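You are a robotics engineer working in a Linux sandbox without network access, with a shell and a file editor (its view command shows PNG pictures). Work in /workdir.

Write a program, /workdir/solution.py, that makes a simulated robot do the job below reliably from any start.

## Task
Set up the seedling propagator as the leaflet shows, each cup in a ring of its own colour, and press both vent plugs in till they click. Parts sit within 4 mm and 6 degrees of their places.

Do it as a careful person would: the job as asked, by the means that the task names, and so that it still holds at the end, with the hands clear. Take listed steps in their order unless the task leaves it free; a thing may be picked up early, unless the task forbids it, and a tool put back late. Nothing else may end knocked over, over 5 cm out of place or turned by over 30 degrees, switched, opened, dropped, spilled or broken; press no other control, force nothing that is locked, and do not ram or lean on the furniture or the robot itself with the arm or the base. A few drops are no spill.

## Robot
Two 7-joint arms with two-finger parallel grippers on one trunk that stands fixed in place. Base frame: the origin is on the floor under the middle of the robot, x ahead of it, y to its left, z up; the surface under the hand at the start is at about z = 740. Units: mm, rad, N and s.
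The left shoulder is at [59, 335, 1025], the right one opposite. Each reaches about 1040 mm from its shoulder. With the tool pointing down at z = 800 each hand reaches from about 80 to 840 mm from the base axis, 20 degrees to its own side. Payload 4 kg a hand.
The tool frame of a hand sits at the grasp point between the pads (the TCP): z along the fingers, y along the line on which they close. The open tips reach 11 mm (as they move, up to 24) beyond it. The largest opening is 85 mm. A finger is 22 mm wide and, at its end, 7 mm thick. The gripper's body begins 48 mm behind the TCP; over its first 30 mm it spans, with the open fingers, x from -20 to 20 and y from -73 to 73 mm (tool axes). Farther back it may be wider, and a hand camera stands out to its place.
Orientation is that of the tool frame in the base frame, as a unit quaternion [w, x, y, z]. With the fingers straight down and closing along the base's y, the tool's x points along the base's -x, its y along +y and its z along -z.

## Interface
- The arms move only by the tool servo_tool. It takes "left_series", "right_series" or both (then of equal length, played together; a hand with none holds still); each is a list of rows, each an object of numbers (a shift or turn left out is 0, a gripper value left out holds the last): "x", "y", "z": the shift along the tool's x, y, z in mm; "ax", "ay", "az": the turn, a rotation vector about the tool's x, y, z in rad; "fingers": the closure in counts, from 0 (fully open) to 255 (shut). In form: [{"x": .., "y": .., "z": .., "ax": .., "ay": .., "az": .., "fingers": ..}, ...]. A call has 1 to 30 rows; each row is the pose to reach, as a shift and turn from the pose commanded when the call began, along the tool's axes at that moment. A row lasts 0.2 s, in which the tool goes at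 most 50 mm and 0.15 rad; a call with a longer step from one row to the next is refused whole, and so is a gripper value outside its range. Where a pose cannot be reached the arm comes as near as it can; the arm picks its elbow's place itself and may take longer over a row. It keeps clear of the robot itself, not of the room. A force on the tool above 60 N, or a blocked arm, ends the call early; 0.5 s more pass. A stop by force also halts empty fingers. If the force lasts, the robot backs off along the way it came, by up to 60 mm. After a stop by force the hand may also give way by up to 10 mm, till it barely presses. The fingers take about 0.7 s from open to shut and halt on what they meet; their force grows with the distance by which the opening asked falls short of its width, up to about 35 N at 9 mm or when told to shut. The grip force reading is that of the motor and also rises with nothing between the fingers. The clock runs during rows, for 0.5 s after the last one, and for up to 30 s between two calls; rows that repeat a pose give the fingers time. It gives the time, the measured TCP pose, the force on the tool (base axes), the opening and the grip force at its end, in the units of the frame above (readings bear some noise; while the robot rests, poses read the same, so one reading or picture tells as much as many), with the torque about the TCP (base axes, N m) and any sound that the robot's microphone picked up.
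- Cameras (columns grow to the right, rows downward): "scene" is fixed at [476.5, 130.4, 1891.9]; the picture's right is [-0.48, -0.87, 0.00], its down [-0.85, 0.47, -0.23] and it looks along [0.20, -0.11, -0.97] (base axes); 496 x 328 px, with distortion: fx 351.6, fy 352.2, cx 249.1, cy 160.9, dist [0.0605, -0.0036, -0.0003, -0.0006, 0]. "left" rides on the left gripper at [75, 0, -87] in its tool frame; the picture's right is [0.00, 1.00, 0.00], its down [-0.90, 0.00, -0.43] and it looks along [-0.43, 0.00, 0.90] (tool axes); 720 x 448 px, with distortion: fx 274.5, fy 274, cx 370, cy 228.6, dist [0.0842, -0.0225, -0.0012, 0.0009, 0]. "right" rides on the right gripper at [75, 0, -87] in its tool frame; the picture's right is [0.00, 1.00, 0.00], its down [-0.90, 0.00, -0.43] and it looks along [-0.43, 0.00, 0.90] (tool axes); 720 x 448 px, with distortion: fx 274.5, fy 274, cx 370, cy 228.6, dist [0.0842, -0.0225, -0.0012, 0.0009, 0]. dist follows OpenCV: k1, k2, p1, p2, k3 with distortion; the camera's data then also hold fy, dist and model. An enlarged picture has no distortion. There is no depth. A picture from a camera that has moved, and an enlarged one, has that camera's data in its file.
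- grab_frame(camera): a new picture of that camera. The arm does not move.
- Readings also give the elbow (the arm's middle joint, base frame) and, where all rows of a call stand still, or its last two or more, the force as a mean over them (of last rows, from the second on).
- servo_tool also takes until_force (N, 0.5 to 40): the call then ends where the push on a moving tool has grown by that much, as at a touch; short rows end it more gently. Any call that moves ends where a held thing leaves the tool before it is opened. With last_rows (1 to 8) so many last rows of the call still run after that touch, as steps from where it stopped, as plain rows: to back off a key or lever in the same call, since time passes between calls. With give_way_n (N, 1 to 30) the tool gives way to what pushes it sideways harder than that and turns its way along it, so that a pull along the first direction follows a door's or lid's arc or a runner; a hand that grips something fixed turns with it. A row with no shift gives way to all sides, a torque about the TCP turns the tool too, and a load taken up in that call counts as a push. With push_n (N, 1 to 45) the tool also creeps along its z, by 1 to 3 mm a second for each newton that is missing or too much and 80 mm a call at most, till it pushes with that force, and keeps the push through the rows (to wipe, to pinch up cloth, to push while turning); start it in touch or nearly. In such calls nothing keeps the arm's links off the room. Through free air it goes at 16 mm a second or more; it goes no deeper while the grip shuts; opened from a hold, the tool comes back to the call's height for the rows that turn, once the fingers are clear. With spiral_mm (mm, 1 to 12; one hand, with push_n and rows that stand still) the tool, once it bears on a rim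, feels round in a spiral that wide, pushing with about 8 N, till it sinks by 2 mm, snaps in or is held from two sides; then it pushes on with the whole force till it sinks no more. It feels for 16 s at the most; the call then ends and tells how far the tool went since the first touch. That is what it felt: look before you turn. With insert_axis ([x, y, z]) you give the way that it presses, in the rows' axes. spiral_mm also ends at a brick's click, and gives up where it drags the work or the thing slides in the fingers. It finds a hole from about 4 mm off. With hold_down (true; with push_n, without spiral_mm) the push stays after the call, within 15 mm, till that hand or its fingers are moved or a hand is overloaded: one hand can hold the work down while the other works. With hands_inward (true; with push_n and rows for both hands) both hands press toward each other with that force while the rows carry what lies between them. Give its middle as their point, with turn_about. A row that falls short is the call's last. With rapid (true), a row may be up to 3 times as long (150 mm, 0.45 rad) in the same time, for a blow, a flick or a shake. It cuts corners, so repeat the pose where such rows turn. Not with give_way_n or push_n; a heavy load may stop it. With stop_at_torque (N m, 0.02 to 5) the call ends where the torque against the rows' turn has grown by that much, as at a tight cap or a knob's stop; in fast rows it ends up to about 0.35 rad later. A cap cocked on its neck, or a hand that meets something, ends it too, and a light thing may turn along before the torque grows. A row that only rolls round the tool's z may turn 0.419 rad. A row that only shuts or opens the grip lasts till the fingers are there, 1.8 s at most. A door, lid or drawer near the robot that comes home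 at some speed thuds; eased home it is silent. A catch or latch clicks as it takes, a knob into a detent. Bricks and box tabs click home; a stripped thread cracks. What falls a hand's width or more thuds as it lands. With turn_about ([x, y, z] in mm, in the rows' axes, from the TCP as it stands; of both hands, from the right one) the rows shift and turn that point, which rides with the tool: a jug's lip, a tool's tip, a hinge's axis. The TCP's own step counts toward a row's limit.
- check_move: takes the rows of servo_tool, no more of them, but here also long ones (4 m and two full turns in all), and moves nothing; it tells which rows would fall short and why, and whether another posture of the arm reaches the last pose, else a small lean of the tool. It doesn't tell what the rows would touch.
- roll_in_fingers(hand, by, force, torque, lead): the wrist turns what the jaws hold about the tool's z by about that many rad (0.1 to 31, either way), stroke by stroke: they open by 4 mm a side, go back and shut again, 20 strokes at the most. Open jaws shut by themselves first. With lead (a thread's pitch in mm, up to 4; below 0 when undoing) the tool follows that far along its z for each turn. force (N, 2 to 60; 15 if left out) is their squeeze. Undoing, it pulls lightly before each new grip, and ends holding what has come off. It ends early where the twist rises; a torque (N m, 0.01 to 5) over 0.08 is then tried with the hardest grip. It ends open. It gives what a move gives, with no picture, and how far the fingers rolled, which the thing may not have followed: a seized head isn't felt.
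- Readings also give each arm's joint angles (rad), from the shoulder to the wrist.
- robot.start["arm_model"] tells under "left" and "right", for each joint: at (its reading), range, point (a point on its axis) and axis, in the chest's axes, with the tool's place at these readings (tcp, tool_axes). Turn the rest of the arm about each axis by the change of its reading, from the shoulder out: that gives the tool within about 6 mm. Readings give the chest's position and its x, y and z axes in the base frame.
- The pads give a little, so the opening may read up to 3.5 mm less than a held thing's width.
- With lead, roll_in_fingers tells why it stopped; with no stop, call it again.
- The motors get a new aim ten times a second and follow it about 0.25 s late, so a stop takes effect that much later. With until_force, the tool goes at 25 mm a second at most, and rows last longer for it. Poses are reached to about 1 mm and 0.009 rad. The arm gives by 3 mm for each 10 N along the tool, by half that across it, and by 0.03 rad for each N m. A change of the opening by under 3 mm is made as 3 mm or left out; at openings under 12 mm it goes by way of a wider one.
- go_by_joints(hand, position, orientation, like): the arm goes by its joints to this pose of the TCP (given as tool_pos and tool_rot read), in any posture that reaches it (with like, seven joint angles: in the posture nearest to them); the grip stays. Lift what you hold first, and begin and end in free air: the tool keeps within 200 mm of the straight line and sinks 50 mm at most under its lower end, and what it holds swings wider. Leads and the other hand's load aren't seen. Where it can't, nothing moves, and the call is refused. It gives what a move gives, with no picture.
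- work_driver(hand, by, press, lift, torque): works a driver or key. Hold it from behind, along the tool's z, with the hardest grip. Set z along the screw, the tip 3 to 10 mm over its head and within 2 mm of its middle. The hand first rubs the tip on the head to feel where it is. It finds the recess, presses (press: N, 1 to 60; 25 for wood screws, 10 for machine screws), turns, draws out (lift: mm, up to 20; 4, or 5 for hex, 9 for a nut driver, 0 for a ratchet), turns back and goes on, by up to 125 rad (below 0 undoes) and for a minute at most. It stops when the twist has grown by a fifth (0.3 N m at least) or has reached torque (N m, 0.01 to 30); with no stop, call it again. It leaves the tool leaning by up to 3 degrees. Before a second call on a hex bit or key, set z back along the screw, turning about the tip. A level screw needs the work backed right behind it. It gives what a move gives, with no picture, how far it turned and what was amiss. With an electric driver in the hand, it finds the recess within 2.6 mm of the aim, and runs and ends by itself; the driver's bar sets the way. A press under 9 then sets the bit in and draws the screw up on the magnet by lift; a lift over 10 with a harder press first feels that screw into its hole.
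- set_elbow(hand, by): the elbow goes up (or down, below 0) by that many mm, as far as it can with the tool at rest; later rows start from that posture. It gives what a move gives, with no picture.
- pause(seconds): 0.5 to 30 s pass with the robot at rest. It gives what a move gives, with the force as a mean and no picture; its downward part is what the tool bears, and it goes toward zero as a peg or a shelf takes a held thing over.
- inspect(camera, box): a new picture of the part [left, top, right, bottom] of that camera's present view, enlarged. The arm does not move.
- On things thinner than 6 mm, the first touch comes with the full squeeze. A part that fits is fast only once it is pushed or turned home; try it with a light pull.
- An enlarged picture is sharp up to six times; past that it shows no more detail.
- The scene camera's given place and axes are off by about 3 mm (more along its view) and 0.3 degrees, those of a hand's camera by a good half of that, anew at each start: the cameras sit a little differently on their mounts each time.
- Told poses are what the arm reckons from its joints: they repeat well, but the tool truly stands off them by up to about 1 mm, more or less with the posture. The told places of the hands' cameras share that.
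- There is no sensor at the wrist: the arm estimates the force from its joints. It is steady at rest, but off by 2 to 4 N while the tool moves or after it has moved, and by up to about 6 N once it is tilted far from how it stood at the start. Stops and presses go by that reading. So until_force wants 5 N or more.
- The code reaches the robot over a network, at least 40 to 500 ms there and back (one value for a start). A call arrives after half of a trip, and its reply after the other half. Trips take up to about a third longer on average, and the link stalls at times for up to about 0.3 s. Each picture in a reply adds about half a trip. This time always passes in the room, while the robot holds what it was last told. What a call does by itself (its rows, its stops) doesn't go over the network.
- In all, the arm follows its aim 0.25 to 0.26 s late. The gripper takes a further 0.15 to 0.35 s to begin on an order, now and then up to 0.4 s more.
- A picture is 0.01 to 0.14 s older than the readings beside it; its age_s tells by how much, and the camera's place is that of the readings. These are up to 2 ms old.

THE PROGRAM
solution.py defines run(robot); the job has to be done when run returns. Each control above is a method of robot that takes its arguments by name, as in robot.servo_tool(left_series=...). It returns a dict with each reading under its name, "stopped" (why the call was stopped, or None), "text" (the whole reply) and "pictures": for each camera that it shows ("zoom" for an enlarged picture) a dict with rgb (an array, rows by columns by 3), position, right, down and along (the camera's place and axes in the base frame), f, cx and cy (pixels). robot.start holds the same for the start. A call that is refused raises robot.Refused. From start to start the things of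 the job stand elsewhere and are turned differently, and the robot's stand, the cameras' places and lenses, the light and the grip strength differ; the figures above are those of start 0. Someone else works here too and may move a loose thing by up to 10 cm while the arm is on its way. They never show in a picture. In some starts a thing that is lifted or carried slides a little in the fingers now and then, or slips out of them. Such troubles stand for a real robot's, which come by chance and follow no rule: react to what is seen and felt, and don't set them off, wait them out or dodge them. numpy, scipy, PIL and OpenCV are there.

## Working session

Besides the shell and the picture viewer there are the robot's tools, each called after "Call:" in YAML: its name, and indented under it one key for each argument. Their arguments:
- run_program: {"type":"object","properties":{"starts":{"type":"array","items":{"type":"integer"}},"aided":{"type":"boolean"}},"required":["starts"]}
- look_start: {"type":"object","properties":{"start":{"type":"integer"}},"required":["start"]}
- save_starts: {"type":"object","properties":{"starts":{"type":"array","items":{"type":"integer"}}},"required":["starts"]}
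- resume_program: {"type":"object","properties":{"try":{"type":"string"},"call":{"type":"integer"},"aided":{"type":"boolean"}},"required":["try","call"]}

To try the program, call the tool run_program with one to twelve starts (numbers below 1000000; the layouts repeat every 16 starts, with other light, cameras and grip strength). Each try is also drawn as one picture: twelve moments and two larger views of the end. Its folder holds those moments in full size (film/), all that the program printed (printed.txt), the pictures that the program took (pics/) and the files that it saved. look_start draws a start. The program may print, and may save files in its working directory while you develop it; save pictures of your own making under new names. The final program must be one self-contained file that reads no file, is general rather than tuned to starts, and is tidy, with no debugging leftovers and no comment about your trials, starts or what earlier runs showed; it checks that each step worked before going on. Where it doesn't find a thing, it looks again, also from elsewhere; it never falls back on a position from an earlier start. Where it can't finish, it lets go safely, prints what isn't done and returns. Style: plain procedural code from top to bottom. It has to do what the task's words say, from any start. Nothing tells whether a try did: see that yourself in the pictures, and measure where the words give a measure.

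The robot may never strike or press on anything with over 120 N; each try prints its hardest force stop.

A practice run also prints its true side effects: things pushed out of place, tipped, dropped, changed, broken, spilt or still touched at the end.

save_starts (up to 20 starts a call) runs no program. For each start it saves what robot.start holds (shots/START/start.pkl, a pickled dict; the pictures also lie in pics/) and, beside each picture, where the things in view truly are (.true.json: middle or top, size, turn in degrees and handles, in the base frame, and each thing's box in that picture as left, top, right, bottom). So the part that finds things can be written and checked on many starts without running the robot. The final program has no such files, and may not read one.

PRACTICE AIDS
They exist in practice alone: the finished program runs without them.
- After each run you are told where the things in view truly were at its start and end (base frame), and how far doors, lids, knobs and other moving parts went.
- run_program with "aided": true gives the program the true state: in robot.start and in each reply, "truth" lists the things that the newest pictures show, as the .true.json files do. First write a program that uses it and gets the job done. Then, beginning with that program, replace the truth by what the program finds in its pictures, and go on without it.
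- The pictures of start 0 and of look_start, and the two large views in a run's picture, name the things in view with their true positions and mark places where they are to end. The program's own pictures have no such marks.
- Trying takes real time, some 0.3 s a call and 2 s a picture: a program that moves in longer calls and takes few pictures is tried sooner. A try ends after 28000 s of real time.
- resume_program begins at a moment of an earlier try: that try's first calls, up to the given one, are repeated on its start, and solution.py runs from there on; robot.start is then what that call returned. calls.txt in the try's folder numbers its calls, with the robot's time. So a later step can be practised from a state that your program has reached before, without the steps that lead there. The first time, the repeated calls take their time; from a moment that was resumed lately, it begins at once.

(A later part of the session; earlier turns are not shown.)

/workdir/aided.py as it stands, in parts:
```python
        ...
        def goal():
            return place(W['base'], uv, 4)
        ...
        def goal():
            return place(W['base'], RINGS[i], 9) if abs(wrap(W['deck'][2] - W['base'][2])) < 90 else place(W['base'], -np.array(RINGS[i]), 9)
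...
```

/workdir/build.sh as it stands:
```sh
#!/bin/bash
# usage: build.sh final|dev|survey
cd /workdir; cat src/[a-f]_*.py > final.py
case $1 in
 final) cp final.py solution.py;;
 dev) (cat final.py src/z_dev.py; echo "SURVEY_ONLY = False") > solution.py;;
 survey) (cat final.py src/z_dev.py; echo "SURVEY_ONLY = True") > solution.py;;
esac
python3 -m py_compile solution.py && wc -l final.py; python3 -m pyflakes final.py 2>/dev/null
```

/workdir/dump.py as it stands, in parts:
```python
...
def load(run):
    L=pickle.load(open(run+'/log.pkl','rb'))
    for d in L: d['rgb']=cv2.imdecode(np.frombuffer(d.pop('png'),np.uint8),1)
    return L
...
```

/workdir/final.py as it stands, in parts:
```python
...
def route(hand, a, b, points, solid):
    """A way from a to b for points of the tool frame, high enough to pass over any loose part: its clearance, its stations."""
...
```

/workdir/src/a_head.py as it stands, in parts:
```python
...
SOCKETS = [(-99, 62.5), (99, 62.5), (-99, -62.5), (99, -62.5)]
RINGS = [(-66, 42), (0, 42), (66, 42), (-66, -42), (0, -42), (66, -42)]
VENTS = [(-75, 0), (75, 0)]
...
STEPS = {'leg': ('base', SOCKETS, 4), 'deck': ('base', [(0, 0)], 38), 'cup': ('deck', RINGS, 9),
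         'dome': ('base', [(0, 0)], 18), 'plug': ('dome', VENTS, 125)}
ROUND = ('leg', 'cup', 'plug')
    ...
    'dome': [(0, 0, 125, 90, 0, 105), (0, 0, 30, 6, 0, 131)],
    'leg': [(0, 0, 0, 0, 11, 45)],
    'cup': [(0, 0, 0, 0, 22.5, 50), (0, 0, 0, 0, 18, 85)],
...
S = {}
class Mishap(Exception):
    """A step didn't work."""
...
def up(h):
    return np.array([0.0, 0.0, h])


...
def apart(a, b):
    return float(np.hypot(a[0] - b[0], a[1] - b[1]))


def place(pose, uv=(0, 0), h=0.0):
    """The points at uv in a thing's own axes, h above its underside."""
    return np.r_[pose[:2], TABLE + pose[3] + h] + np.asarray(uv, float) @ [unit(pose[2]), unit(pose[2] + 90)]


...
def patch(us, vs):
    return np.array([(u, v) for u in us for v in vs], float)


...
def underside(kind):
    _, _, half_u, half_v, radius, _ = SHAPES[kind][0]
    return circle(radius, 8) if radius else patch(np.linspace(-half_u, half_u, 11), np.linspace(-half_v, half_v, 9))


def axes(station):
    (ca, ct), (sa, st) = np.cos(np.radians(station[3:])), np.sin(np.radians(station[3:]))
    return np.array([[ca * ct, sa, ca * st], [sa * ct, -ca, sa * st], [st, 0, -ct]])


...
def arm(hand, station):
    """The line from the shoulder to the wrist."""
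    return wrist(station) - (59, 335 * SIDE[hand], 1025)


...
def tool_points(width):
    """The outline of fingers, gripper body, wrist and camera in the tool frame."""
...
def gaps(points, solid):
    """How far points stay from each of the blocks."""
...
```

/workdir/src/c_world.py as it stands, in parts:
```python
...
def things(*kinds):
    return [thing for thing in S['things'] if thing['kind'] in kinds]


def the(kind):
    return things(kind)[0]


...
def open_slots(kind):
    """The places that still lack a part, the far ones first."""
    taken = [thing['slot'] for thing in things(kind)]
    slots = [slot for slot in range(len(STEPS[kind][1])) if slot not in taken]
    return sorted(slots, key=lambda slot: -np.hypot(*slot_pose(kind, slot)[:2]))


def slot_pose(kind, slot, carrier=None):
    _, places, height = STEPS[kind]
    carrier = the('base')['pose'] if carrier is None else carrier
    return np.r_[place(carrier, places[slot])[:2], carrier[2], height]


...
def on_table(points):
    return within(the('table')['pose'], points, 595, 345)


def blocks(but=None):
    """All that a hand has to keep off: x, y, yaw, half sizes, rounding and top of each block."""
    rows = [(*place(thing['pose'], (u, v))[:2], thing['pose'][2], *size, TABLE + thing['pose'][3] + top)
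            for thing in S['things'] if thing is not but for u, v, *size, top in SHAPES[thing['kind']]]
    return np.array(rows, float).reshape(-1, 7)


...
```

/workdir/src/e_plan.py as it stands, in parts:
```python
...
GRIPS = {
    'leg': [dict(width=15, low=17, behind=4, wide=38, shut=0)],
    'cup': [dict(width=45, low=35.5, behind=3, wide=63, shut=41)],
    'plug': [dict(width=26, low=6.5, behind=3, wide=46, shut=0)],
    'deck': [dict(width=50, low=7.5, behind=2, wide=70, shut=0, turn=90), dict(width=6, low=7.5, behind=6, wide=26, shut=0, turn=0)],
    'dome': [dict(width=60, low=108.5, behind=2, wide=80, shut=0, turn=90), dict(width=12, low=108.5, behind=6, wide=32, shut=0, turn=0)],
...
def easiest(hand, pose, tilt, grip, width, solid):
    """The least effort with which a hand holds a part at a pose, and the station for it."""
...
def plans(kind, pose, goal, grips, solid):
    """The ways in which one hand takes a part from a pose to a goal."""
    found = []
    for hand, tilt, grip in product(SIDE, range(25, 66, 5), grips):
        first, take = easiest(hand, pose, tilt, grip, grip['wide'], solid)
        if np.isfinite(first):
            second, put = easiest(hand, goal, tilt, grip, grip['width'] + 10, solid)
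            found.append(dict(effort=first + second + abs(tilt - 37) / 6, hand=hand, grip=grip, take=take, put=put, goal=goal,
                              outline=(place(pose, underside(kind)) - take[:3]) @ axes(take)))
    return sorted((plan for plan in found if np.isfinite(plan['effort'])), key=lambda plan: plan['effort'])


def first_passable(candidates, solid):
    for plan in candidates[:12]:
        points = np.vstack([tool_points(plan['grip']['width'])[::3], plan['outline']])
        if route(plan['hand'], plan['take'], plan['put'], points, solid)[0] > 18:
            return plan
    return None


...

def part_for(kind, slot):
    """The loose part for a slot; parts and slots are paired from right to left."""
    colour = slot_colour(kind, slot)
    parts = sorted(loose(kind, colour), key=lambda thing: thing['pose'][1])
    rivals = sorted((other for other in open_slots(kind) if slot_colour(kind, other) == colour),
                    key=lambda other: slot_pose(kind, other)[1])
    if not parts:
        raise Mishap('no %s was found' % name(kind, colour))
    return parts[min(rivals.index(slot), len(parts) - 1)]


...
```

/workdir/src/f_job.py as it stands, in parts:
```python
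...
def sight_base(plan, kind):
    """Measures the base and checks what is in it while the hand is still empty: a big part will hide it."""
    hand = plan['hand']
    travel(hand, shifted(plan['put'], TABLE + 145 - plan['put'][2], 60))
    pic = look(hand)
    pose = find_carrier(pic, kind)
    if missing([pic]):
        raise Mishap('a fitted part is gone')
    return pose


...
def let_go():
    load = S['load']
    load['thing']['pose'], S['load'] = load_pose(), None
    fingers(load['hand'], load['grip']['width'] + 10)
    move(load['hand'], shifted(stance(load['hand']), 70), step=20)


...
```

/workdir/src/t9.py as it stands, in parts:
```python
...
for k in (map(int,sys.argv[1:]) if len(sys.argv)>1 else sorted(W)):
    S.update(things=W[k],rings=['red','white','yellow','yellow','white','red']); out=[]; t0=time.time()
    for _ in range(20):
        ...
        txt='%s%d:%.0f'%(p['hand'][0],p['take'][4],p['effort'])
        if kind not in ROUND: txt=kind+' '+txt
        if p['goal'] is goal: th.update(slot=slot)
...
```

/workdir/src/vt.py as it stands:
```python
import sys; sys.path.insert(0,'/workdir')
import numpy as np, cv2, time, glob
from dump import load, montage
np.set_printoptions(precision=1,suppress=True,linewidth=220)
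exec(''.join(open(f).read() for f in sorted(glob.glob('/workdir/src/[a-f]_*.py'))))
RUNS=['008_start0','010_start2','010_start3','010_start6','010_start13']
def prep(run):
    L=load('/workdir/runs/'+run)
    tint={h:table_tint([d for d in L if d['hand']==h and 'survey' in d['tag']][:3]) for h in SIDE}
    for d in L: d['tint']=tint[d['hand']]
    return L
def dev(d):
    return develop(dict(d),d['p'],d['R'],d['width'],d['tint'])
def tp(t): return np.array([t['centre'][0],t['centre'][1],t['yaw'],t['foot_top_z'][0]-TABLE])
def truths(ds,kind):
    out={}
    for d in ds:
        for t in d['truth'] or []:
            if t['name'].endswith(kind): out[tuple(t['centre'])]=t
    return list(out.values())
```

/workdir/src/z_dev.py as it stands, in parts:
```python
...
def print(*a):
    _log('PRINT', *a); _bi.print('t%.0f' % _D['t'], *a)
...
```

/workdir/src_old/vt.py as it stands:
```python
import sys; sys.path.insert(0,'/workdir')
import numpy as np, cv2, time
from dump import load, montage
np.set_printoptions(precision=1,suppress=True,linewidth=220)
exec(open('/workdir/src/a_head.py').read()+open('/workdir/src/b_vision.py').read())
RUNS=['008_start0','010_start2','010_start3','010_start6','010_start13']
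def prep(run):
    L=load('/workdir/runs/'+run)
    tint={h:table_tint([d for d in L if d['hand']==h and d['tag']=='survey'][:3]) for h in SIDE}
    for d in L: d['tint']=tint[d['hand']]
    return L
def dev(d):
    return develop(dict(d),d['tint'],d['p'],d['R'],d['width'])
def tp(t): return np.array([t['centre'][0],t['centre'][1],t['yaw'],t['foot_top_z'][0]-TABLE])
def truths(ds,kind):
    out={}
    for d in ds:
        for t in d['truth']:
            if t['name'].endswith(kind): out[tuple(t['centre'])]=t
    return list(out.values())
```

```bash
cd /workdir; python3 - <<'E'
def sub(f,a,b):
    s=open(f).read(); assert a in s,(f,a); open(f,'w').write(s.replace(a,b))
sub('src/a_head.py',"RINGS = [(-66, 42), (0, 42), (66, 42), (-66, -42), (0, -42), (66, -42)]","RINGS = [(0, 42), (-66, 42), (66, 42), (0, -42), (-66, -42), (66, -42)]")
sub('src/c_world.py','''    """The places that still lack a part, the far ones first."""
    taken = [thing['slot'] for thing in things(kind)]
    slots = [slot for slot in range(len(STEPS[kind][1])) if slot not in taken]
    return sorted(slots, key=lambda slot: -np.hypot(*slot_pose(kind, slot)[:2]))
''','''    taken = [thing['slot'] for thing in things(kind)]
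    return [slot for slot in range(len(STEPS[kind][1])) if slot not in taken]
''')
sub('src/e_plan.py',"grip['width'] + 10","grip['width'] + 8")
sub('src/f_job.py',"load['grip']['width'] + 10","load['grip']['width'] + 8")
sub('src/f_job.py',"plan['put'][2], 60))","plan['put'][2], 2 * plan['put'][4] - 15))")
s=open('src/e_plan.py').read()
old=s[s.index("def first_passable"):s.index("def part_for")]
new='''def passable(plan, solid):
    points = np.vstack([tool_points(plan['grip']['width'])[::3], plan['outline']])
    return route(plan['hand'], plan['take'], plan['put'], points, solid)[0] > 18


def detour(kind, pose, goal, solid):
    """A plan to put a part down on a free spot of the table from which a hand takes it to its goal with ease."""
    spots = [np.r_[place(the('table')['pose'], uv)[:2], goal[2] + turn, 0]
             for uv in patch(range(-480, 481, 30), range(-240, 181, 30)) for turn in range(-60, 61, 15)]
    spots.sort(key=lambda spot: apart(spot, pose) / 100 + abs(spot[2] - goal[2]) / 30)
    free = (spot for spot in spots if on_table(place(spot, underside(kind))) and gaps(place(spot, underside(kind)), solid).min() > 25)
    pairs = [(first, second) for spot in islice(free, 150)
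             for second in plans(kind, spot, goal, GRIPS[kind][:1], solid)[:1] if second['effort'] < 7
             for first in plans(kind, pose, spot, GRIPS[kind], solid)[:1]]
    pairs.sort(key=lambda pair: pair[0]['effort'] + pair[1]['effort'])
    return next((first for first, second in pairs[:30] if passable(first, solid) and passable(second, solid)), None)


def plan_for(thing, goal):
    """How to move a part next: to its goal, or, if its handle lies badly, to a better spot first."""
    kind, pose, solid = thing['kind'], thing['pose'], blocks(thing)
    plan = next((plan for plan in plans(kind, pose, goal, GRIPS[kind][:1], solid) if passable(plan, solid)), None)
    if kind not in ROUND and (plan is None or plan['effort'] > 8):
        plan = detour(kind, pose, goal, solid) or plan
    if plan is None:
        raise Mishap('no way was found to move the ' + kind)
    return plan


'''
open('src/e_plan.py','w').write(s.replace(old,new))
sub('src/t9.py',"rings=['red','white','yellow','yellow','white','red']","rings=['white','red','yellow','white','yellow','red']")
sub('src/t9.py',"        if kind not in ROUND: txt","        if kind in ROUND: txt+='/%.0f/%.0f'%tuple(gaps(p[e][:3]+tool_points(w)@axes(p[e]).T,np.array([b for b in blocks(th) if b[5]>0 or b[6]>800])).min() for e,w in(('take',p['grip']['wide']),('put',p['grip']['width']+8)) ) if kind!='plug' else ''\n        if kind not in ROUND: txt")
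E
timeout 560 python3 src/t9.py
cat > /tmp/d.py <<'E'
exec(open('/workdir/src/vt.py').read())
import pickle
W=pickle.load(open('/workdir/worlds.pkl','rb')); S.update(things=[t for t in W[13] if t['kind'] not in ROUND+('deck',)])
print([(t['kind'],t['pose']) for t in S['things']])
d=the('dome'); solid=blocks(d)
for tilt in (55,60,65,70):
    for g in GRIPS['dome']:
        e,st=easiest('left',d['pose'],tilt,g,g['wide'],solid); print(tilt,e,st,np.linalg.norm(arm('left',st)),np.linalg.norm(arm('left',st)+up(110)))
E
python3 /tmp/d.py
```

```text
0 r45:7/19/55 l50:8/39/60 l30:9/89/15 r35:8/42/15 deck r35:1 l35:7/16/10 l40:11/53/3 r40:11/22/4 r35:5/15/13 l35:6/56/12 r35:6/133/13 dome l40:2 l35:2 r35:2 2s
1 r40:8/17/63 l50:8/25/80 l35:8/74/58 r35:8/42/29 deck r35:2 r35:6/63/12 l40:12/11/3 r40:11/24/4 r35:5/66/13 l35:6/41/12 r35:6/114/13 dome l40:2 l35:2 r35:2 1s
2 r45:7/22/62 l45:7/30/57 l35:8/59/27 r30:9/32/12 deck r40:3 r35:6/44/11 l40:11/36/2 r40:11/35/3 r35:5/36/12 l35:6/79/15 r40:6/162/12 dome l35:1 l35:2 r35:2 2s
3 l35:9/13/41 l45:7/27/62 l35:8/82/44 r25:10/43/15 deck r40:4 l35:6/38/11 l40:11/60/2 r40:11/109/3 r35:5/33/12 l35:8/11/15 r40:6/55/12 dome l35:2 l35:2 r35:2 2s
4 r45:7/60/74 r40:8/48/73 r30:10/46/54 r30:10/13/11 deck r35:1 r35:7/14/10 r50:19/40/3 r45:15/14/3 r35:5/46/16 l35:5/81/12 r35:6/128/12 dome l55:6 l40:2 r35:2 1s
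5 l40:8/38/78 l50:8/73/63 l35:8/70/57 r35:8/82/15 deck r35:1 r30:6/25/12 l40:11/56/3 r40:11/101/4 r35:7/14/13 l35:6/44/12 r35:6/52/13 dome l50:7[940, 300, -171]->[840, 322, -120] dome l40:3 l40:2 r35:2 3s
6 r40:7/131/91 r30:9/12/47 r40:8/43/16 r35:8/75/32 deck r40:2 r35:6/30/11 r60:18/29/4 r35:11/53/3 r35:5/45/17 r40:7/86/12 r35:6/125/15 dome l40:3[910, 230, -177]->[812, 187, -60] dome r50:4 l35:2 r40:2 3s
7 r45:7/95/93 r35:8/51/51 l35:8/53/34 r30:8/42/16 deck r40:4[910, -482, -162]->[832, -507, -60] deck r35:3 r35:6/44/10 l50:15/57/2 r45:14/78/3 r35:5/58/16 l50:8/18/12 r40:6/144/13 dome l40:4[867, 275, -165]->[802, 242, -60] dome r55:5 l40:3 r35:4 5s
8 r40:7/24/102 r35:8/19/69 r35:8/51/81 r35:8/27/21 deck r35:1 r30:6/52/13 l40:12/23/3 r40:11/29/3 r35:5/66/15 r40:8/34/11 r35:6/172/12 dome l40:6[890, 290, -156]->[780, 247, -75] dome l45:4 l35:2 r35:2 3s
9 r55:8/15/57 l50:8/37/69 l30:8/34/17 l35:8/20/21 deck r40:2 l40:8/50/9 l55:16/39/4 r45:14/80/2 l35:5/44/13 l45:7/60/12 r35:6/142/15 dome l40:2 l35:2 r35:2 1s
10 l35:8/19/82 l40:7/34/63 l35:8/129/41 r35:10/45/23 deck r35:2 l30:8/8/12 l40:11/42/4 r40:11/78/3 l35:5/66/14 l35:6/49/13 r35:5/149/12 dome l35:5[837, 432, -150]->[692, 422, -90] dome l35:2 l35:2 r35:2 4s
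11 r40:7/42/52 l55:8/54/57 r35:8/33/33 r35:9/22/23 deck r35:2 r30:6/92/13 r40:18/13/2 r35:11/21/4 r35:5/89/15 l35:5/69/13 r35:6/166/12 dome l45:4 l35:2 r35:2 2s
12 r40:7/56/84 l60:9/24/85 l35:9/83/67 r30:8/44/12 deck r35:1 r35:6/68/11 r35:19/12/3 r35:12/17/3 r35:5/33/17 r40:7/36/12 r30:7/116/14 dome l50:4 l35:2 r35:2 1s
13 l35:8/32/93 l45:7/46/110 l35:8/122/34 l35:8/46/15 deck r40:3 r40:11/28/7 l45:15/28/3 r45:14/42/3 l35:5/62/14 l35:6/39/13 r40:6/90/13 dome FAIL l35:2 r35:2 2s
14 r40:7/24/81 l55:8/13/90 r35:8/70/23 r30:9/34/11 deck r35:2 r30:6/70/13 l40:12/52/3 r35:11/37/4 r35:5/12/15 l35:5/40/13 r35:6/57/12 dome l35:3[785, 222, -15]->[692, 235, -60] dome r40:2 l35:2 r35:2 4s
15 r40:8/14/81 l50:8/16/60 l35:8/52/31 r30:8/89/17 deck r35:1 r35:6/27/12 l40:11/13/3 r40:11/44/4 r35:5/42/13 l35:6/70/12 r30:7/93/12 dome l40:2 l35:2 r35:2 1s
[('table', array([890. ,  62.5, -90. ,   0. ])), ('leaflet', array([992.5, -35. , -92. ,   0. ])), ('base', array([822.5,  55. , -90. ,   0. ])), ('dome', array([1027.5,  402.5, -174. ,    0. ]))]
55 inf [1026.3  413.8  868.5  -84.    55. ] 997.537199207375 1005.8824156635418
55 2.1309175692108218 [1007.8  400.4  871.6    6.    55. ] 698.21282167125 710.5630092263539
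60 inf [1026.1  415.5  867.6  -84.    60. ] 1001.1954468049936 1006.9287607110097
60 0.7742296226666753 [1005.9  400.2  870.3    6.    60. ] 681.3524456187897 690.1788540228698
65 inf [1026.   417.1  866.5  -84.    65. ] 1005.1405756155314 1008.1289428466448
65 0.09768952224156445 [1004.1  400.   868.8    6.    65. ] 667.5477887206368 672.4115050910508
70 inf [1025.8  418.6  865.4  -84.    70. ] 1009.3393810195154 1009.4732969004967
70 0.09948388174089 [1002.4  399.9  867.2    6.    70. ] 657.0993436487787 657.6132486577354
```

```bash
cd /workdir; sed -i "s/    'leg': \[(0, 0, 0, 0, 11, 45)\],/    'leg': [(0, 0, 0, 0, 11, 33), (0, 0, 0, 0, 3, 45)],/" src/a_head.py; cat > /tmp/d.py <<'E'
exec(open('/workdir/src/vt.py').read())
import pickle
W=pickle.load(open('/workdir/worlds.pkl','rb')); S.update(things=[t for t in W[13] if t['kind'] not in ROUND+('deck',)])
d=the('dome'); solid=blocks(d); kind='dome'; pose=d['pose']; goal=slot_pose('dome',0)
spots = [np.r_[place(the('table')['pose'], uv)[:2], goal[2] + turn, 0] for uv in patch(range(-480, 481, 30), range(-240, 181, 30)) for turn in range(-60, 61, 15)]
spots.sort(key=lambda spot: apart(spot, pose) / 100 + abs(spot[2] - goal[2]) / 30)
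free = [spot for spot in spots if on_table(place(spot, underside(kind))) and gaps(place(spot, underside(kind)), solid).min() > 25]
print(len(free))
n=0
for i,spot in enumerate(free):
    s=plans(kind, spot, goal, GRIPS[kind][:1], solid)[:1]; f=plans(kind, pose, spot, GRIPS[kind], solid)[:1]
    if s and f and s[0]['effort']<7:
        n+=1
        if n<12: print(i,spot,round(f[0]['effort'],1),round(s[0]['effort'],1),f[0]['take'][3:],passable(f[0],solid),passable(s[0],solid))
print(n)
E
python3 /tmp/d.py
```

```text
859
250 [ 890.   392.5 -120.     0. ] 9.6 3.8 [ 6. 65.] True True
252 [ 890.   422.5 -120.     0. ] 9.0 4.4 [ 6. 65.] True True
267 [ 890.   452.5 -120.     0. ] 8.5 4.8 [ 6. 65.] True True
294 [ 890.   482.5 -120.     0. ] 8.0 5.7 [ 6. 65.] True True
304 [ 830.   482.5 -105.     0. ] 9.8 2.5 [ 6. 65.] True True
310 [ 860.   392.5 -120.     0. ] 7.8 2.9 [ 6. 65.] True True
314 [ 860.   422.5 -120.     0. ] 7.3 3.0 [ 6. 65.] True True
321 [ 860.   452.5 -120.     0. ] 7.0 3.6 [ 6. 60.] True True
323 [ 800.   392.5 -105.     0. ] 9.8 2.3 [ 6. 60.] True True
327 [ 800.   422.5 -105.     0. ] 9.1 2.4 [ 6. 65.] True True
338 [ 800.   452.5 -105.     0. ] 8.5 2.5 [ 6. 65.] True True
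260
```

```bash
cd /workdir; python3 - <<'E'
def sub(f,a,b):
    s=open(f).read(); assert a in s,(f,a); open(f,'w').write(s.replace(a,b))
sub('src/e_plan.py','''    pairs = [(first, second) for spot in islice(free, 150)
             for second in plans(kind, spot, goal, GRIPS[kind][:1], solid)[:1] if second['effort'] < 7
             for first in plans(kind, pose, spot, GRIPS[kind], solid)[:1]]
    pairs.sort(key=lambda pair: pair[0]['effort'] + pair[1]['effort'])
''','''    pairs = ((first, second) for spot in free
             for second in plans(kind, spot, goal, GRIPS[kind][:1], solid)[:1] if second['effort'] < 7
             for first in plans(kind, pose, spot, GRIPS[kind], solid)[:1])
    pairs = sorted(islice(pairs, 100), key=lambda pair: pair[0]['effort'] + pair[1]['effort'])
''')
sub('src/e_plan.py',"range(-240, 181, 30)","range(-240, 91, 30)")
E
timeout 560 python3 src/t9.py 5 6 7 8 10 13 14 | sed 's/.*deck \(.*deck\)\?/\1/' ; ./build.sh dev
```

```text
r35:1 r30:6/25/12 l40:9/56/12 r40:9/101/10 r35:7/14/13 l35:6/44/12 r35:6/52/13 dome l45:6[940, 300, -171]->[660, 352, -90] dome l40:2 l40:2 r35:2 4s
r40:2 r35:6/30/11 r50:15/35/3 r40:8/55/12 r35:5/45/17 r40:7/86/12 r35:6/128/15 dome l40:3[910, 230, -177]->[752, 187, -60] dome r40:2 l35:2 r40:2 4s
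r35:3 r35:6/44/10 l45:13/55/3 r40:13/77/2 r35:5/58/16 l55:8/18/14 r40:6/149/13 dome l35:3[867, 275, -165]->[742, 272, -45] dome r50:4 l40:3 r35:4 6s
r35:1 r30:6/52/13 l40:10/28/9 r40:9/29/13 r35:5/66/15 r40:8/34/11 r35:6/172/12 dome l40:4[890, 290, -156]->[780, 217, -60] dome r50:4 l35:2 r35:2 4s
r35:2 l30:8/8/12 l40:9/42/9 r40:9/78/13 l35:5/66/14 l35:6/50/13 r35:5/149/12 dome l35:5[837, 432, -150]->[662, 362, -90] dome l35:1 l35:2 r35:2 4s
r40:3 r40:11/28/7 l40:12/27/3 r40:13/42/2 l35:5/62/14 l35:6/39/13 r40:6/90/13 dome l60:8[1027, 402, -174]->[680, 392, -90] dome l40:2 l35:2 r35:2 4s
r35:2 r30:6/70/13 l40:10/52/9 r40:9/38/13 r35:5/12/15 l35:5/42/13 r35:6/57/12 dome l35:3[785, 222, -15]->[692, 235, -60] dome r40:2 l35:2 r35:2 4s
1001 final.py
```

Call:
run_program:
  starts: [29,22]
  aided: true

```text
start 29: the program ran to its end; ended at 664 s after 327 calls; force stops 0; side effects: none; picture: runs/014_start29/film.png
truly, at the start (base frame, mm): deck leg middle [581.0, -5.0, 762.0], turned -151.0 degrees; deck leg middle [659.0, 292.0, 762.0], turned 83.0 degrees; deck leg middle [651.0, 478.0, 762.0], turned -79.0 degrees; deck leg middle [742.0, 295.0, 762.0], turned 111.0 degrees; cup deck middle [881.0, -226.0, 756.0], turned -85.0 degrees; red seedling cup middle [665.0, -116.0, 782.0], turned -83.0 degrees; white seedling cup middle [627.0, 98.0, 782.0], turned -27.0 degrees; yellow seedling cup middle [722.0, -439.0, 782.0], turned -180.0 degrees; yellow seedling cup middle [661.0, -206.0, 782.0], turned 21.0 degrees; white seedling cup middle [601.0, -299.0, 782.0], turned -27.0 degrees; red seedling cup middle [718.0, -304.0, 782.0], turned -144.0 degrees; clear dome middle [1026.0, 402.0, 805.0], turned -174.0 degrees; vent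 plug middle [587.0, -231.0, 749.0], turned 126.0 degrees; vent plug middle [594.0, 208.0, 749.0], turned 35.0 degrees
truly, at the end (base frame, mm): deck leg middle [887.0, -44.0, 766.0], turned -145.0 degrees; deck leg middle [761.0, -45.0, 766.0], turned 70.0 degrees; deck leg middle [760.0, 153.0, 766.0], turned -85.0 degrees; deck leg middle [886.0, 154.0, 766.0], turned 102.0 degrees; cup deck middle [824.0, 55.0, 794.0], turned -90.0 degrees; red seedling cup middle [866.0, 122.0, 791.0], turned -94.0 degrees; white seedling cup middle [866.0, 54.0, 791.0], turned -15.0 degrees; yellow seedling cup middle [866.0, -12.0, 791.0], turned -141.0 degrees; yellow seedling cup middle [782.0, 120.0, 791.0], turned 15.0 degrees; white seedling cup middle [781.0, 55.0, 791.0], turned -6.0 degrees; red seedling cup middle [781.0, -10.0, 791.0], turned -103.0 degrees; clear dome middle [824.0, 54.0, 823.0], turned -90.0 degrees; vent plug middle [825.0, -21.0, 874.0], turned 142.0 degrees; vent plug middle [824.0, 129.0, 874.0], turned 34.0 degrees
t101 Looking again, as the left hand did not get through: stopped in row 4 (left hand): the held thing left the tool; the commanded pose is now the measured one
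t664 The propagator is set up.
t664 calls 327 elbow-wall 94 cpu 74

start 22: the program ran to its end; ended at 518 s after 300 calls; force stops 0; side effects: none; picture: runs/014_start22/film.png
truly, at the start (base frame, mm): deck leg middle [715.0, 264.0, 762.0], turned -85.0 degrees; deck leg middle [685.0, 101.0, 762.0], turned -65.0 degrees; deck leg middle [731.0, 87.0, 762.0], turned -111.0 degrees; deck leg middle [537.0, 213.0, 762.0], turned 68.0 degrees; cup deck middle [917.0, -500.0, 756.0], turned -85.0 degrees; red seedling cup middle [717.0, -332.0, 782.0], turned 148.0 degrees; white seedling cup middle [592.0, -333.0, 782.0], turned 178.0 degrees; yellow seedling cup middle [676.0, -635.0, 782.0], turned -151.0 degrees; yellow seedling cup middle [607.0, -431.0, 782.0], turned 65.0 degrees; white seedling cup middle [604.0, -118.0, 782.0], turned 15.0 degrees; clear dome middle [908.0, 230.0, 805.0], turned -178.0 degrees; vent plug middle [636.0, -51.0, 749.0], turned 117.0 degrees; vent plug middle [647.0, -213.0, 749.0], turned -108.0 degrees
truly, at the end (base frame, mm): deck leg middle [707.0, -45.0, 766.0], turned -112.0 degrees; deck leg middle [707.0, -244.0, 766.0], turned -145.0 degrees; deck leg middle [833.0, -46.0, 766.0], turned 42.0 degrees; cup deck middle [770.0, -144.0, 794.0], turned -90.0 degrees; red seedling cup middle [812.0, -77.0, 791.0], turned 114.0 degrees; white seedling cup middle [728.0, -143.0, 791.0], turned -168.0 degrees; yellow seedling cup middle [811.0, -209.0, 791.0], turned -56.0 degrees; yellow seedling cup middle [729.0, -77.0, 791.0], turned 35.0 degrees; white seedling cup middle [812.0, -143.0, 791.0], turned -3.0 degrees; red seedling cup middle [728.0, -210.0, 791.0], turned -49.0 degrees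; clear dome middle [768.0, -144.0, 823.0], turned 89.0 degrees; vent plug middle [768.0, -69.0, 874.0], turned 123.0 degrees; vent plug middle [767.0, -219.0, 874.0], turned -114.0 degrees; propagator base middle [769.0, -145.0, 755.0], turned -90.0 degrees
t518 The propagator is set up.
t518 calls 300 elbow-wall 230 cpu 56
```

```bash
cd /workdir; grep -n -B14 -A3 "PRINT Looking" runs/014_start29/log.txt | cut -c1-250; for s in 29 22; do echo == $s; grep -E "SLID|FELT4|heard|press .*F" runs/014_start$s/log.txt | cut -c1-150 | sed 's/el\[.*q\[[^]]*\]//'; done
```

```text
53-PLAN leg [660.  292.5   0.    0. ] -> [884.5 -44.2 -89.9   4. ] effort 7.3 left [-3.7 45. ] [-23.2  45. ] 15 0.1s
54-  #38 90 pick/travel/move l [616.0, 294.6, 892.0] F[-0.3, -1.9, 3.3] w85.1 el[264, 363, 1390] q[-0.33, -0.353, 0.384]  
55-  #39 pic 10 pick/look
56-    fit leg 0.48 [659.2 292.6   0.    0. ] err [0.2 0.6 0.  0. ] tilt 0
57-    fit leg 0.48 [659.2 292.6   0.    0. ] err [0.2 0.6 0.  0. ] tilt 0
58-  #40 94 pick/move l [646.1, 293.6, 818.2] F[-0.1, -2.1, 3.1] w38.0 el[344, 380, 1330] q[-0.274, -0.532, 0.382]  
59-  #41 96 pick/feel_down/feel_down/move l [645.8, 293.6, 782.2] F[0.2, -3.4, 3.4] w38.0 el[373, 384, 1300] q[-0.236, -0.63, 0.367]  
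60-    FELT10 short 0.1 miss [0.1 0.1] 
61-  #42 pic 11 pick/look
62-    fit leg 0.46 [658.8 292.3   0.    0. ] err [-0.2  0.3  0.   0. ] tilt 0
63-  #43 98 pick/fingers l [645.7, 293.6, 782.2] F[0.2, -3.2, 3.4] w14.8 el[373, 384, 1300] q[-0.236, -0.628, 0.367]  
64-  #44 99 pick/move l [645.2, 293.6, 807.5] F[0.4, -2.2, 2.4] w14.8 el[353, 378, 1323] q[-0.267, -0.565, 0.375]  
65-SLID deck leg 100.9 tool frame [-65.9  16.8  81.7] world [  10.1  -17.9 -104.3] tilt 0 at [680.0, 258.0, 763.0]
66-  #45 101 aim/hover/travel/move l [656.1, 277.8, 886.8] F[0.8, -2.5, 2.9] w0.0 el[289, 352, 1376] q[-0.363, -0.304, 0.408] stopped in row 4 (left hand): the held thing left the tool; the commanded pose is now the measured one 
67:PRINT Looking again, as the left hand did not get through: stopped in row 4 (left hand): the held thing left the tool; the commanded pose is now the measured one
68-  #46 102 withdraw/fingers l [655.9, 277.6, 886.8] F[1.0, -2.2, 2.8] w7.9 el[289, 352, 1376] q[-0.36, -0.304, 0.408]  
69-  #47 104 withdraw/move l [655.9, 277.8, 980.5] F[1.7, -2.5, 2.2] w7.9 el[212, 320, 1417] q[-0.447, 0.016, 0.44]  
70-  #48 107 survey/travel/move l [533.5, 352.6, 1020.5] F[0.3, -2.2, 2.1] w85.1 el[116, 317, 1442] q[-0.171, 0.621, 0.222]  
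== 29
    FELT4 short 1.0 miss [-0.4 -0. ] leg true off [-0.5 -1. ] yaw 0 z 4 tilt 0
SLID deck leg 100.9 tool frame [-65.9  16.8  81.7] world [  10.1  -17.9 -104.3] tilt 0 at [680.0, 258.0, 763.0]
    FELT4 short 1.0 miss [0.  0.2] leg true off [0.5 0. ] yaw 0 z 4 tilt 0
    FELT4 short 1.0 miss [ 0.4 -0.1] leg true off [0.5 0. ] yaw 0 z 4 tilt 0
    FELT4 short 0.7 miss [-0.9 -0.5] leg true off [-0.5 -1. ] yaw 0 z 4 tilt 0
SLID cup deck 259.4 tool frame [-2.9 -0.4  2.4] world [-0.7  0.4 -3.7] tilt 0 at [764.0, 52.0, 821.0]
    FELT4 short 4.2 miss [0.4 0.6] deck true off [ 0. -1.] yaw 0 z 38 tilt 0
    FELT4 short 0.8 miss [ 0.  -0.6] cup true off [1. 0.] yaw 0 z 9 tilt 0
    FELT4 short 0.8 miss [0.2 0.2] cup true off [1. 1.] yaw 0 z 9 tilt 0
    FELT4 short 0.1 miss [ 0.3 -0.8] cup true off [1. 0.] yaw 0 z 9 tilt 0
    FELT4 short 0.4 miss [-0.7  0.8] cup true off [0. 1.] yaw 0 z 9 tilt 1
    FELT4 short 0.6 miss [-0.1  0.1] cup true off [1. 0.] yaw 0 z 9 tilt 1
SLID red seedling cup 469.3 tool frame [-3.1 -0.3  3.5] world [-0.3  0.2 -4.7] tilt 1 at [738.0, -49.0, 881.0]
    FELT4 short 4.7 miss [ 0.  -0.1] cup true off [ 0. -1.] yaw 0 z 9 tilt 0
    FELT4 short 4.5 miss [0.6 0.1] cup true off [-2.  0.] yaw 0 z 9 tilt 0
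    FELT4 short 4.7 miss [ 0.2 -0.2] cup true off [0.8 0.7] yaw 0 z 9 tilt 0
    FELT4 short 4.4 miss [ 0.1 -1.2] cup true off [0. 2.] yaw 0 z 9 tilt 0
    FELT4 short 0.4 miss [0.9 0.4] dome true off [1. 1.] yaw 0 z 18 tilt 0
    FELT4 short -0.9 miss [ 0.  -0.5] plug true off [0. 0.] yaw 0 z 127 tilt 0
  #296 605 press l [819.2, 131.4, 910.0] F[2.7, -2.8, 19.6] w0.0   
  #297 608 press l [818.5, 131.9, 909.3] F[3.0, -3.0, 27.0] w0.0   
  #298 611 press l [818.8, 131.7, 909.1] F[0.4, -1.5, 5.6] w0.0  stopped in row 10 (left hand): the arm was 
  #299 613 press l [818.7, 132.1, 948.0] F[1.1, -2.3, 2.6] w0.0   [('stops so far', 1)]
    FELT4 short 0.6 miss [0.1 0.3] plug true off [0. 0.] yaw 0 z 129 tilt 0
  #322 652 press r [820.4, -24.1, 907.7] F[4.1, 2.6, 18.4] w0.0   [('stops so far', 1)]
  #323 655 press r [820.3, -24.4, 906.8] F[-0.7, -0.1, 0.5] w0.0  stopped in row 10 (right hand): the arm w
  #324 657 press r [819.9, -24.2, 946.2] F[1.4, -2.2, -3.9] w0.0   [('stops so far', 2)]
== 22
    FELT4 short 5.2 miss [0.5 0.2] leg true off [0.5 0. ] yaw 0 z 8 tilt 0
    FELT4 short 1.1 miss [0.3 0.2] leg true off [-0.5  0. ] yaw 0 z 4 tilt 0
    FELT4 short 0.6 miss [ 0.1 -0.7] leg true off [0.5 0. ] yaw 0 z 4 tilt 0
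    FELT4 short 6.8 miss [ 0.6 -0.5] leg true off [1.5 0. ] yaw 0 z 10 tilt 1
    FELT4 short 0.9 miss [-0.  -0.2] leg true off [-0.5  0. ] yaw 0 z 4 tilt 0
    FELT4 short 1.0 miss [-0.  -0.2] leg true off [ 0.5 -1. ] yaw 0 z 4 tilt 0
    FELT4 short 0.8 miss [0.3 0.6] deck true off [0. 1.] yaw 0 z 38 tilt 0
    FELT4 short 0.4 miss [ 0.2 -0. ] cup true off [0. 2.] yaw 0 z 9 tilt 0
    FELT4 short 0.3 miss [-0.2  0.4] cup true off [0. 1.] yaw 0 z 9 tilt 1
    FELT4 short 0.9 miss [0.2 0.6] cup true off [1. 1.] yaw 0 z 9 tilt 0
    FELT4 short 0.6 miss [0.4 0.1] cup true off [1. 0.] yaw 0 z 9 tilt 0
    FELT4 short 0.3 miss [0.1 0.2] cup true off [0. 0.] yaw 0 z 9 tilt 1
    FELT4 short 0.5 miss [ 0.6 -0.1] cup true off [1. 0.] yaw 0 z 9 tilt 0
    FELT4 short 1.1 miss [ 0.7 -0.1] dome true off [1. 0.] yaw 0 z 18 tilt 0
    FELT4 short -0.3 miss [0.5 0.7] plug true off [1. 0.] yaw 0 z 128 tilt 0
  #266 464 press l [767.7, -66.8, 908.5] F[4.3, -1.3, 19.1] w0.0   
  #267 467 press l [768.2, -66.7, 908.1] F[-0.1, 0.6, 0.4] w0.0  stopped in row 10 (left hand): the arm was 
  #268 468 press l [768.1, -66.6, 947.2] F[1.5, 1.4, -1.3] w0.0   [('stops so far', 1)]
    FELT4 short -0.0 miss [-0.7  0.3] plug true off [0. 1.] yaw 0 z 128 tilt 0
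  #294 506 press r [768.7, -215.1, 909.3] F[5.5, 0.3, 19.1] w0.0   [('stops so far', 1)]
  #295 508 press r [768.0, -215.0, 909.0] F[5.6, 2.0, 26.1] w0.0   [('stops so far', 1)]
  #296 511 press r [767.7, -215.4, 908.3] F[5.1, 0.8, 32.7] w0.0   [('heard', 'snap'), ('stops so far', 1)]
  #297 513 press r [760.2, -217.1, 914.8] F[2.8, 0.1, 0.0] w0.0   [('stops so far', 1)]
```

View /workdir/runs/014_start29/film.png

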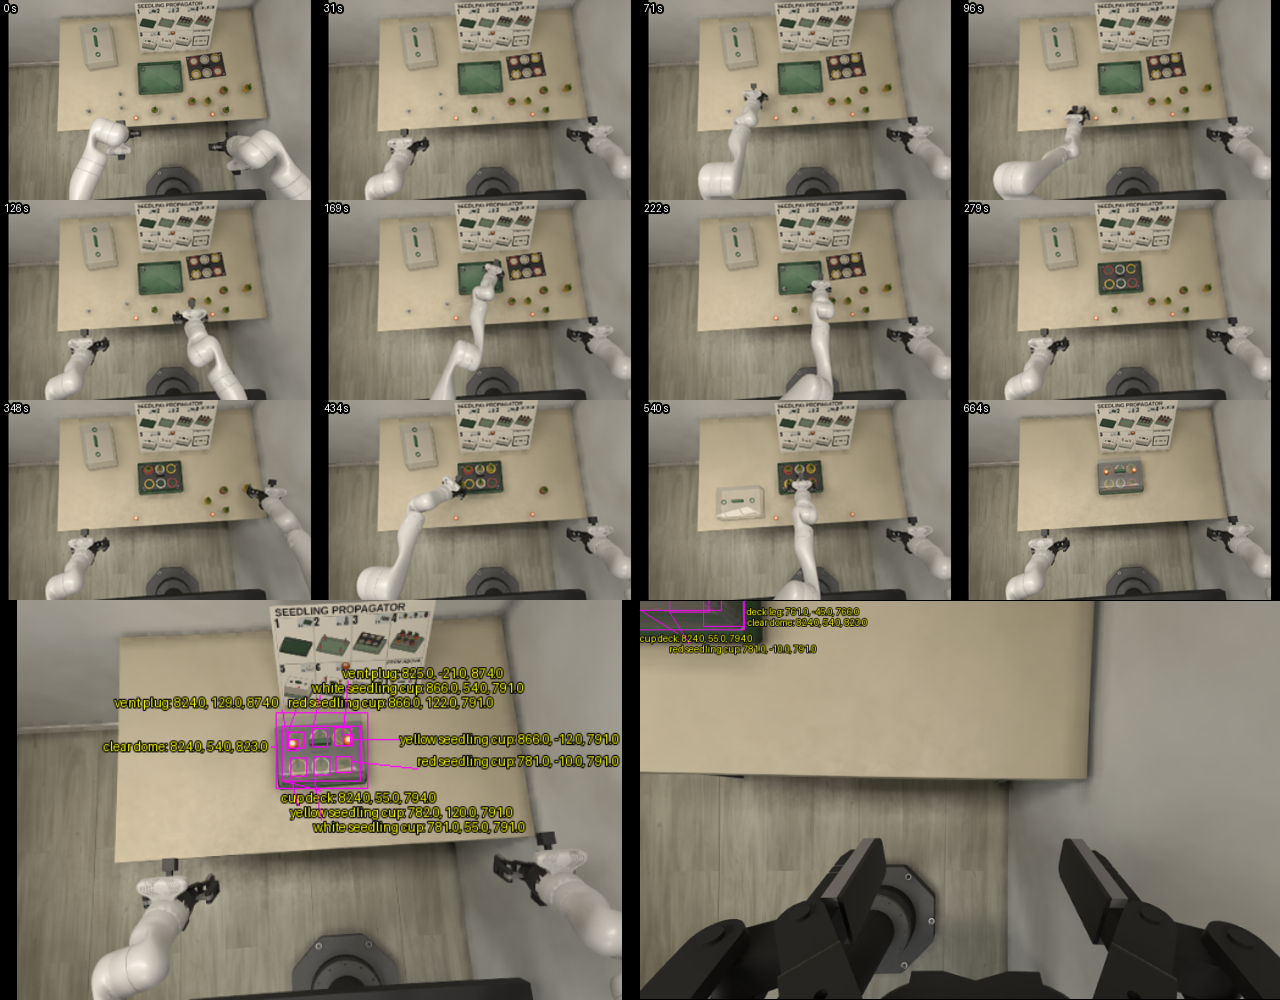

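```bash
cd /workdir; grep -h "press .*blocked" runs/014_start*/log.txt | sed 's/el\[.*q\[[^]]*\]//' | cut -c1-420; cat > src/st.py <<'E'
import re,sys,glob,collections,numpy as np
np.set_printoptions(precision=1,suppress=True,linewidth=200)
D=collections.defaultdict(list); diff=collections.defaultdict(list)
for f in sorted(g for a in sys.argv[1:] for g in glob.glob('/workdir/runs/%s*/log.txt'%a)):
    pics=[]; cur=None
    for l in open(f):
        m=re.match(r'  #\d+ pic (\d+) (\S+)',l)
        if m: cur=dict(tag=m[2].split('/')[0],fits={},i=m[1]); 
        if m and pics and cur['tag']=='pick' and pics[-1]['tag']=='pick' and int(pics[-1]['i'])==int(m[1])-1: cur['tag']='at'
        if m: pics.append(cur)
        m=re.match(r'    fit (\w+) ([\d.]+) \[(.*?)\] ?(?:err \[(.*?)\])?',l)
        if m and (m[1] not in cur['fits'] or float(m[2])>cur['fits'][m[1]][0]): cur['fits'][m[1]]=(float(m[2]),np.array(m[4].split(),float) if m[4] else None)
    sight=None
    for p in pics:
        ks=list(p['fits'])
        for k in ks: D[p['tag'],'+'.join(ks),k].append((p['fits'][k][0],f.split('/')[-2][4:].replace('start','')+'#'+p['i']))
        e={k:v[1] for k,v in p['fits'].items() if v[1] is not None}
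        if p['tag']=='sight_base': sight=e.get('base')
        if p['tag']=='aim' and len(e)>1:
            for k in ks[1:]: 
                if k in e and ks[0] in e: diff[ks[0],k].append((e[ks[0]]-e[k])[:3])
            if ks[0] in('deck','dome') and sight is not None: diff[ks[0],'sighted'].append((e[ks[0]]-sight)[:3])
for k in sorted(D):
    v=sorted(D[k]); print(k,len(v),'min %.2f (%s) 2nd %.2f med %.2f'%(*v[0],v[min(1,len(v)-1)][0],v[len(v)//2][0]))
for k,v in diff.items():
    v=np.array(v); print(k,len(v),'mean',v.mean(0),'sd',v.std(0),'max',np.abs(v).max(0))
E
python3 src/st.py 014
```

```text
  #267 467 press l [768.2, -66.7, 908.1] F[-0.1, 0.6, 0.4] w0.0  stopped in row 10 (left hand): the arm was blocked; the commanded pose is now the measured one [('heard', 'snap'), ('stops so far', 1)]
  #298 611 press l [818.8, 131.7, 909.1] F[0.4, -1.5, 5.6] w0.0  stopped in row 10 (left hand): the arm was blocked; the commanded pose is now the measured one [('heard', 'snap'), ('stops so far', 1)]
  #323 655 press r [820.3, -24.4, 906.8] F[-0.7, -0.1, 0.5] w0.0  stopped in row 10 (right hand): the arm was blocked; the commanded pose is now the measured one [('heard', 'snap'), ('stops so far', 2)]
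('aim', 'cup+deck', 'cup') 12 min 0.40 (22#33) 2nd 0.42 med 0.48
('aim', 'cup+deck', 'deck') 12 min 0.48 (22#49) 2nd 0.48 med 0.58
('aim', 'deck+base', 'base') 2 min 0.39 (22#25) 2nd 0.41 med 0.41
('aim', 'deck+base', 'deck') 2 min 0.74 (22#25) 2nd 0.74 med 0.74
('aim', 'dome+base', 'base') 2 min 0.56 (22#56) 2nd 0.56 med 0.56
('aim', 'dome+base', 'dome') 2 min 0.56 (29#64) 2nd 0.66 med 0.66
('aim', 'leg+base', 'base') 8 min 0.62 (22#16) 2nd 0.62 med 0.66
('aim', 'leg+base', 'leg') 8 min 0.52 (29#20) 2nd 0.54 med 0.56
('aim', 'plug+dome+vent', 'dome') 4 min 0.46 (29#73) 2nd 0.51 med 0.60
('aim', 'plug+dome+vent', 'plug') 4 min 0.65 (29#73) 2nd 0.66 med 0.67
('aim', 'plug+dome+vent', 'vent') 4 min 0.54 (29#73) 2nd 0.55 med 0.62
('at', 'cup', 'cup') 12 min 0.45 (22#36) 2nd 0.46 med 0.48
('at', 'deck', 'deck') 2 min 0.75 (22#24) 2nd 0.75 med 0.75
('at', 'dome', 'dome') 4 min 0.61 (29#60) 2nd 0.67 med 0.67
('at', 'leg', 'leg') 9 min 0.45 (22#15) 2nd 0.45 med 0.47
('at', 'plug', 'plug') 4 min 0.63 (22#64) 2nd 0.66 med 0.67
('pick', 'cup', 'cup') 12 min 0.54 (29#55) 2nd 0.55 med 0.57
('pick', 'deck', 'deck') 2 min 0.77 (22#23) 2nd 0.77 med 0.77
('pick', 'dome', 'dome') 4 min 0.72 (29#59) 2nd 0.73 med 0.74
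('pick', 'leg', 'leg') 9 min 0.45 (22#14) 2nd 0.45 med 0.47
('pick', 'plug', 'plug') 4 min 0.65 (22#63) 2nd 0.68 med 0.68
('seated', 'base+deck', 'base') 2 min 0.69 (22#26) 2nd 0.70 med 0.70
('seated', 'base+deck', 'deck') 2 min 0.77 (29#34) 2nd 0.78 med 0.78
('seated', 'base+dome', 'base') 2 min 0.47 (22#57) 2nd 0.49 med 0.49
('seated', 'base+dome', 'dome') 2 min 0.57 (29#65) 2nd 0.60 med 0.60
('seated', 'base+leg', 'base') 8 min 0.64 (22#13) 2nd 0.66 med 0.67
('seated', 'base+leg', 'leg') 8 min 0.55 (29#21) 2nd 0.56 med 0.58
('seated', 'deck+cup', 'cup') 12 min 0.46 (22#34) 2nd 0.47 med 0.58
('seated', 'deck+cup', 'deck') 12 min 0.46 (22#50) 2nd 0.46 med 0.59
('seated', 'dome+plug', 'dome') 8 min 0.33 (29#74) 2nd 0.34 med 0.46
('seated', 'dome+plug', 'plug') 8 min 0.66 (29#74) 2nd 0.66 med 0.72
('sight_base', 'base', 'base') 4 min 0.67 (22#22) 2nd 0.67 med 0.67
('leg', 'base') 8 mean [-0.7  0.1 -0.2] sd [0.8 0.7 0.1] max [2.1 1.9 0.4]
('deck', 'base') 2 mean [ 0.1 -0.2 -0.2] sd [0.2 0.1 0.5] max [0.3 0.3 0.7]
('deck', 'sighted') 2 mean [-0.1  0.5 -0.5] sd [0.  0.3 0.5] max [0.1 0.8 1. ]
('cup', 'deck') 12 mean [-0.4 -0.2 -0.4] sd [0.5 0.4 0.1] max [1.4 0.8 0.6]
('dome', 'base') 2 mean [-0.2 -0.4  0.1] sd [0.  0.3 0.1] max [0.3 0.7 0.1]
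('dome', 'sighted') 2 mean [-0.6 -0.3  0.1] sd [0.3 0.5 0.1] max [0.9 0.8 0.1]
('plug', 'dome') 4 mean [ 0.1  0.1 -0.3] sd [0.4 0.4 0.1] max [0.6 0.5 0.5]
('plug', 'vent') 4 mean [0.1 0.1 0. ] sd [0.5 0.4 0. ] max [1.  0.5 0. ]
```

```bash
cd /workdir; ls -l --time-style=full-iso runs/014_start22/ runs/014_start29 | awk '{print $7,$9}' | cut -c1-8,19- | tr '\n' ' '; echo; grep " r \[" runs/014_start29/log.txt | sed 's/F\[.*el\[/el[/' | awk -F'el\\[' '{split($2,a,","); print a[2], $0}' | sort -n | head -4 | cut -c1-150;  grep -h " l \[" runs/014_start*/log.txt | sed 's/F\[.*el\[/el[/' | awk -F'el\\[' '{split($2,a,","); print a[2], $0}' | sort -n | tail -2 | cut -c1-150; grep -h "PLAN yellow" runs/014_start29/log.txt; grep -c settle runs/014_start*/log.txt; grep -h -o "q\[.*\]" runs/014_start*/log.txt | tr -d 'q[],' | awk 'NR>6{for(i=1;i<=3;i++){a=$i<0?-$i:$i; if(a>m[i]&&a<3.1)m[i]=a}}END{print m[1],m[2],m[3]}'
```

```text
    00:00:00 calls.txt 17:14:57 film 00:00:00 film.png 17:14:44 log.pkl 17:14:44 log.txt 17:14:42 pics 17:14:44 printed.txt 17:05:50 solution.py       00:00:00 calls.txt 17:17:50 film 00:00:00 film.png 17:17:27 log.pkl 17:17:27 log.txt 17:17:23 pics 17:17:27 printed.txt 17:05:50 solution.py 
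 -453   #171 354 pick/feel_down/feel_down/move r [715.6, -438.5, 799.4] el[354, -453, 1300] q[-0.73, -0.267, 0.878]  
 -453   #173 356 pick/fingers r [715.5, -438.4, 799.6] el[354, -453, 1300] q[-0.73, -0.267, 0.878]  
 -434   #174 357 pick/move r [715.7, -438.5, 825.2] el[341, -434, 1320] q[-0.782, -0.192, 0.89]  
 -432   #222 462 pick/feel_down/feel_down/move r [712.9, -306.0, 799.5] el[369, -432, 1290] q[-0.859, -0.382, 1.082]  
 459   #82 184 pick/feel_down/feel_down/move l [641.0, 475.7, 783.2] el[331, 459, 1319] q[-0.524, -0.227, 0.639]  
 459   #84 186 pick/fingers l [641.2, 476.0, 782.9] el[331, 459, 1319] q[-0.524, -0.227, 0.639]  
PLAN yellow cup [ 725. -445.    0.    0.] -> [866.4 -11.2 -89.7   9. ] effort 12.7 right [-8.6 40. ] [30.5 40. ] 45 0.1s
PLAN yellow cup [ 665.  -207.5    0.     0. ] -> [783.9 118.1 -89.7   9. ] effort 5.9 left [-39.2  35. ] [-45.5  35. ] 45 0.2s
runs/014_start22/log.txt:16
runs/014_start29/log.txt:13
1.269 1.447 2.464
```

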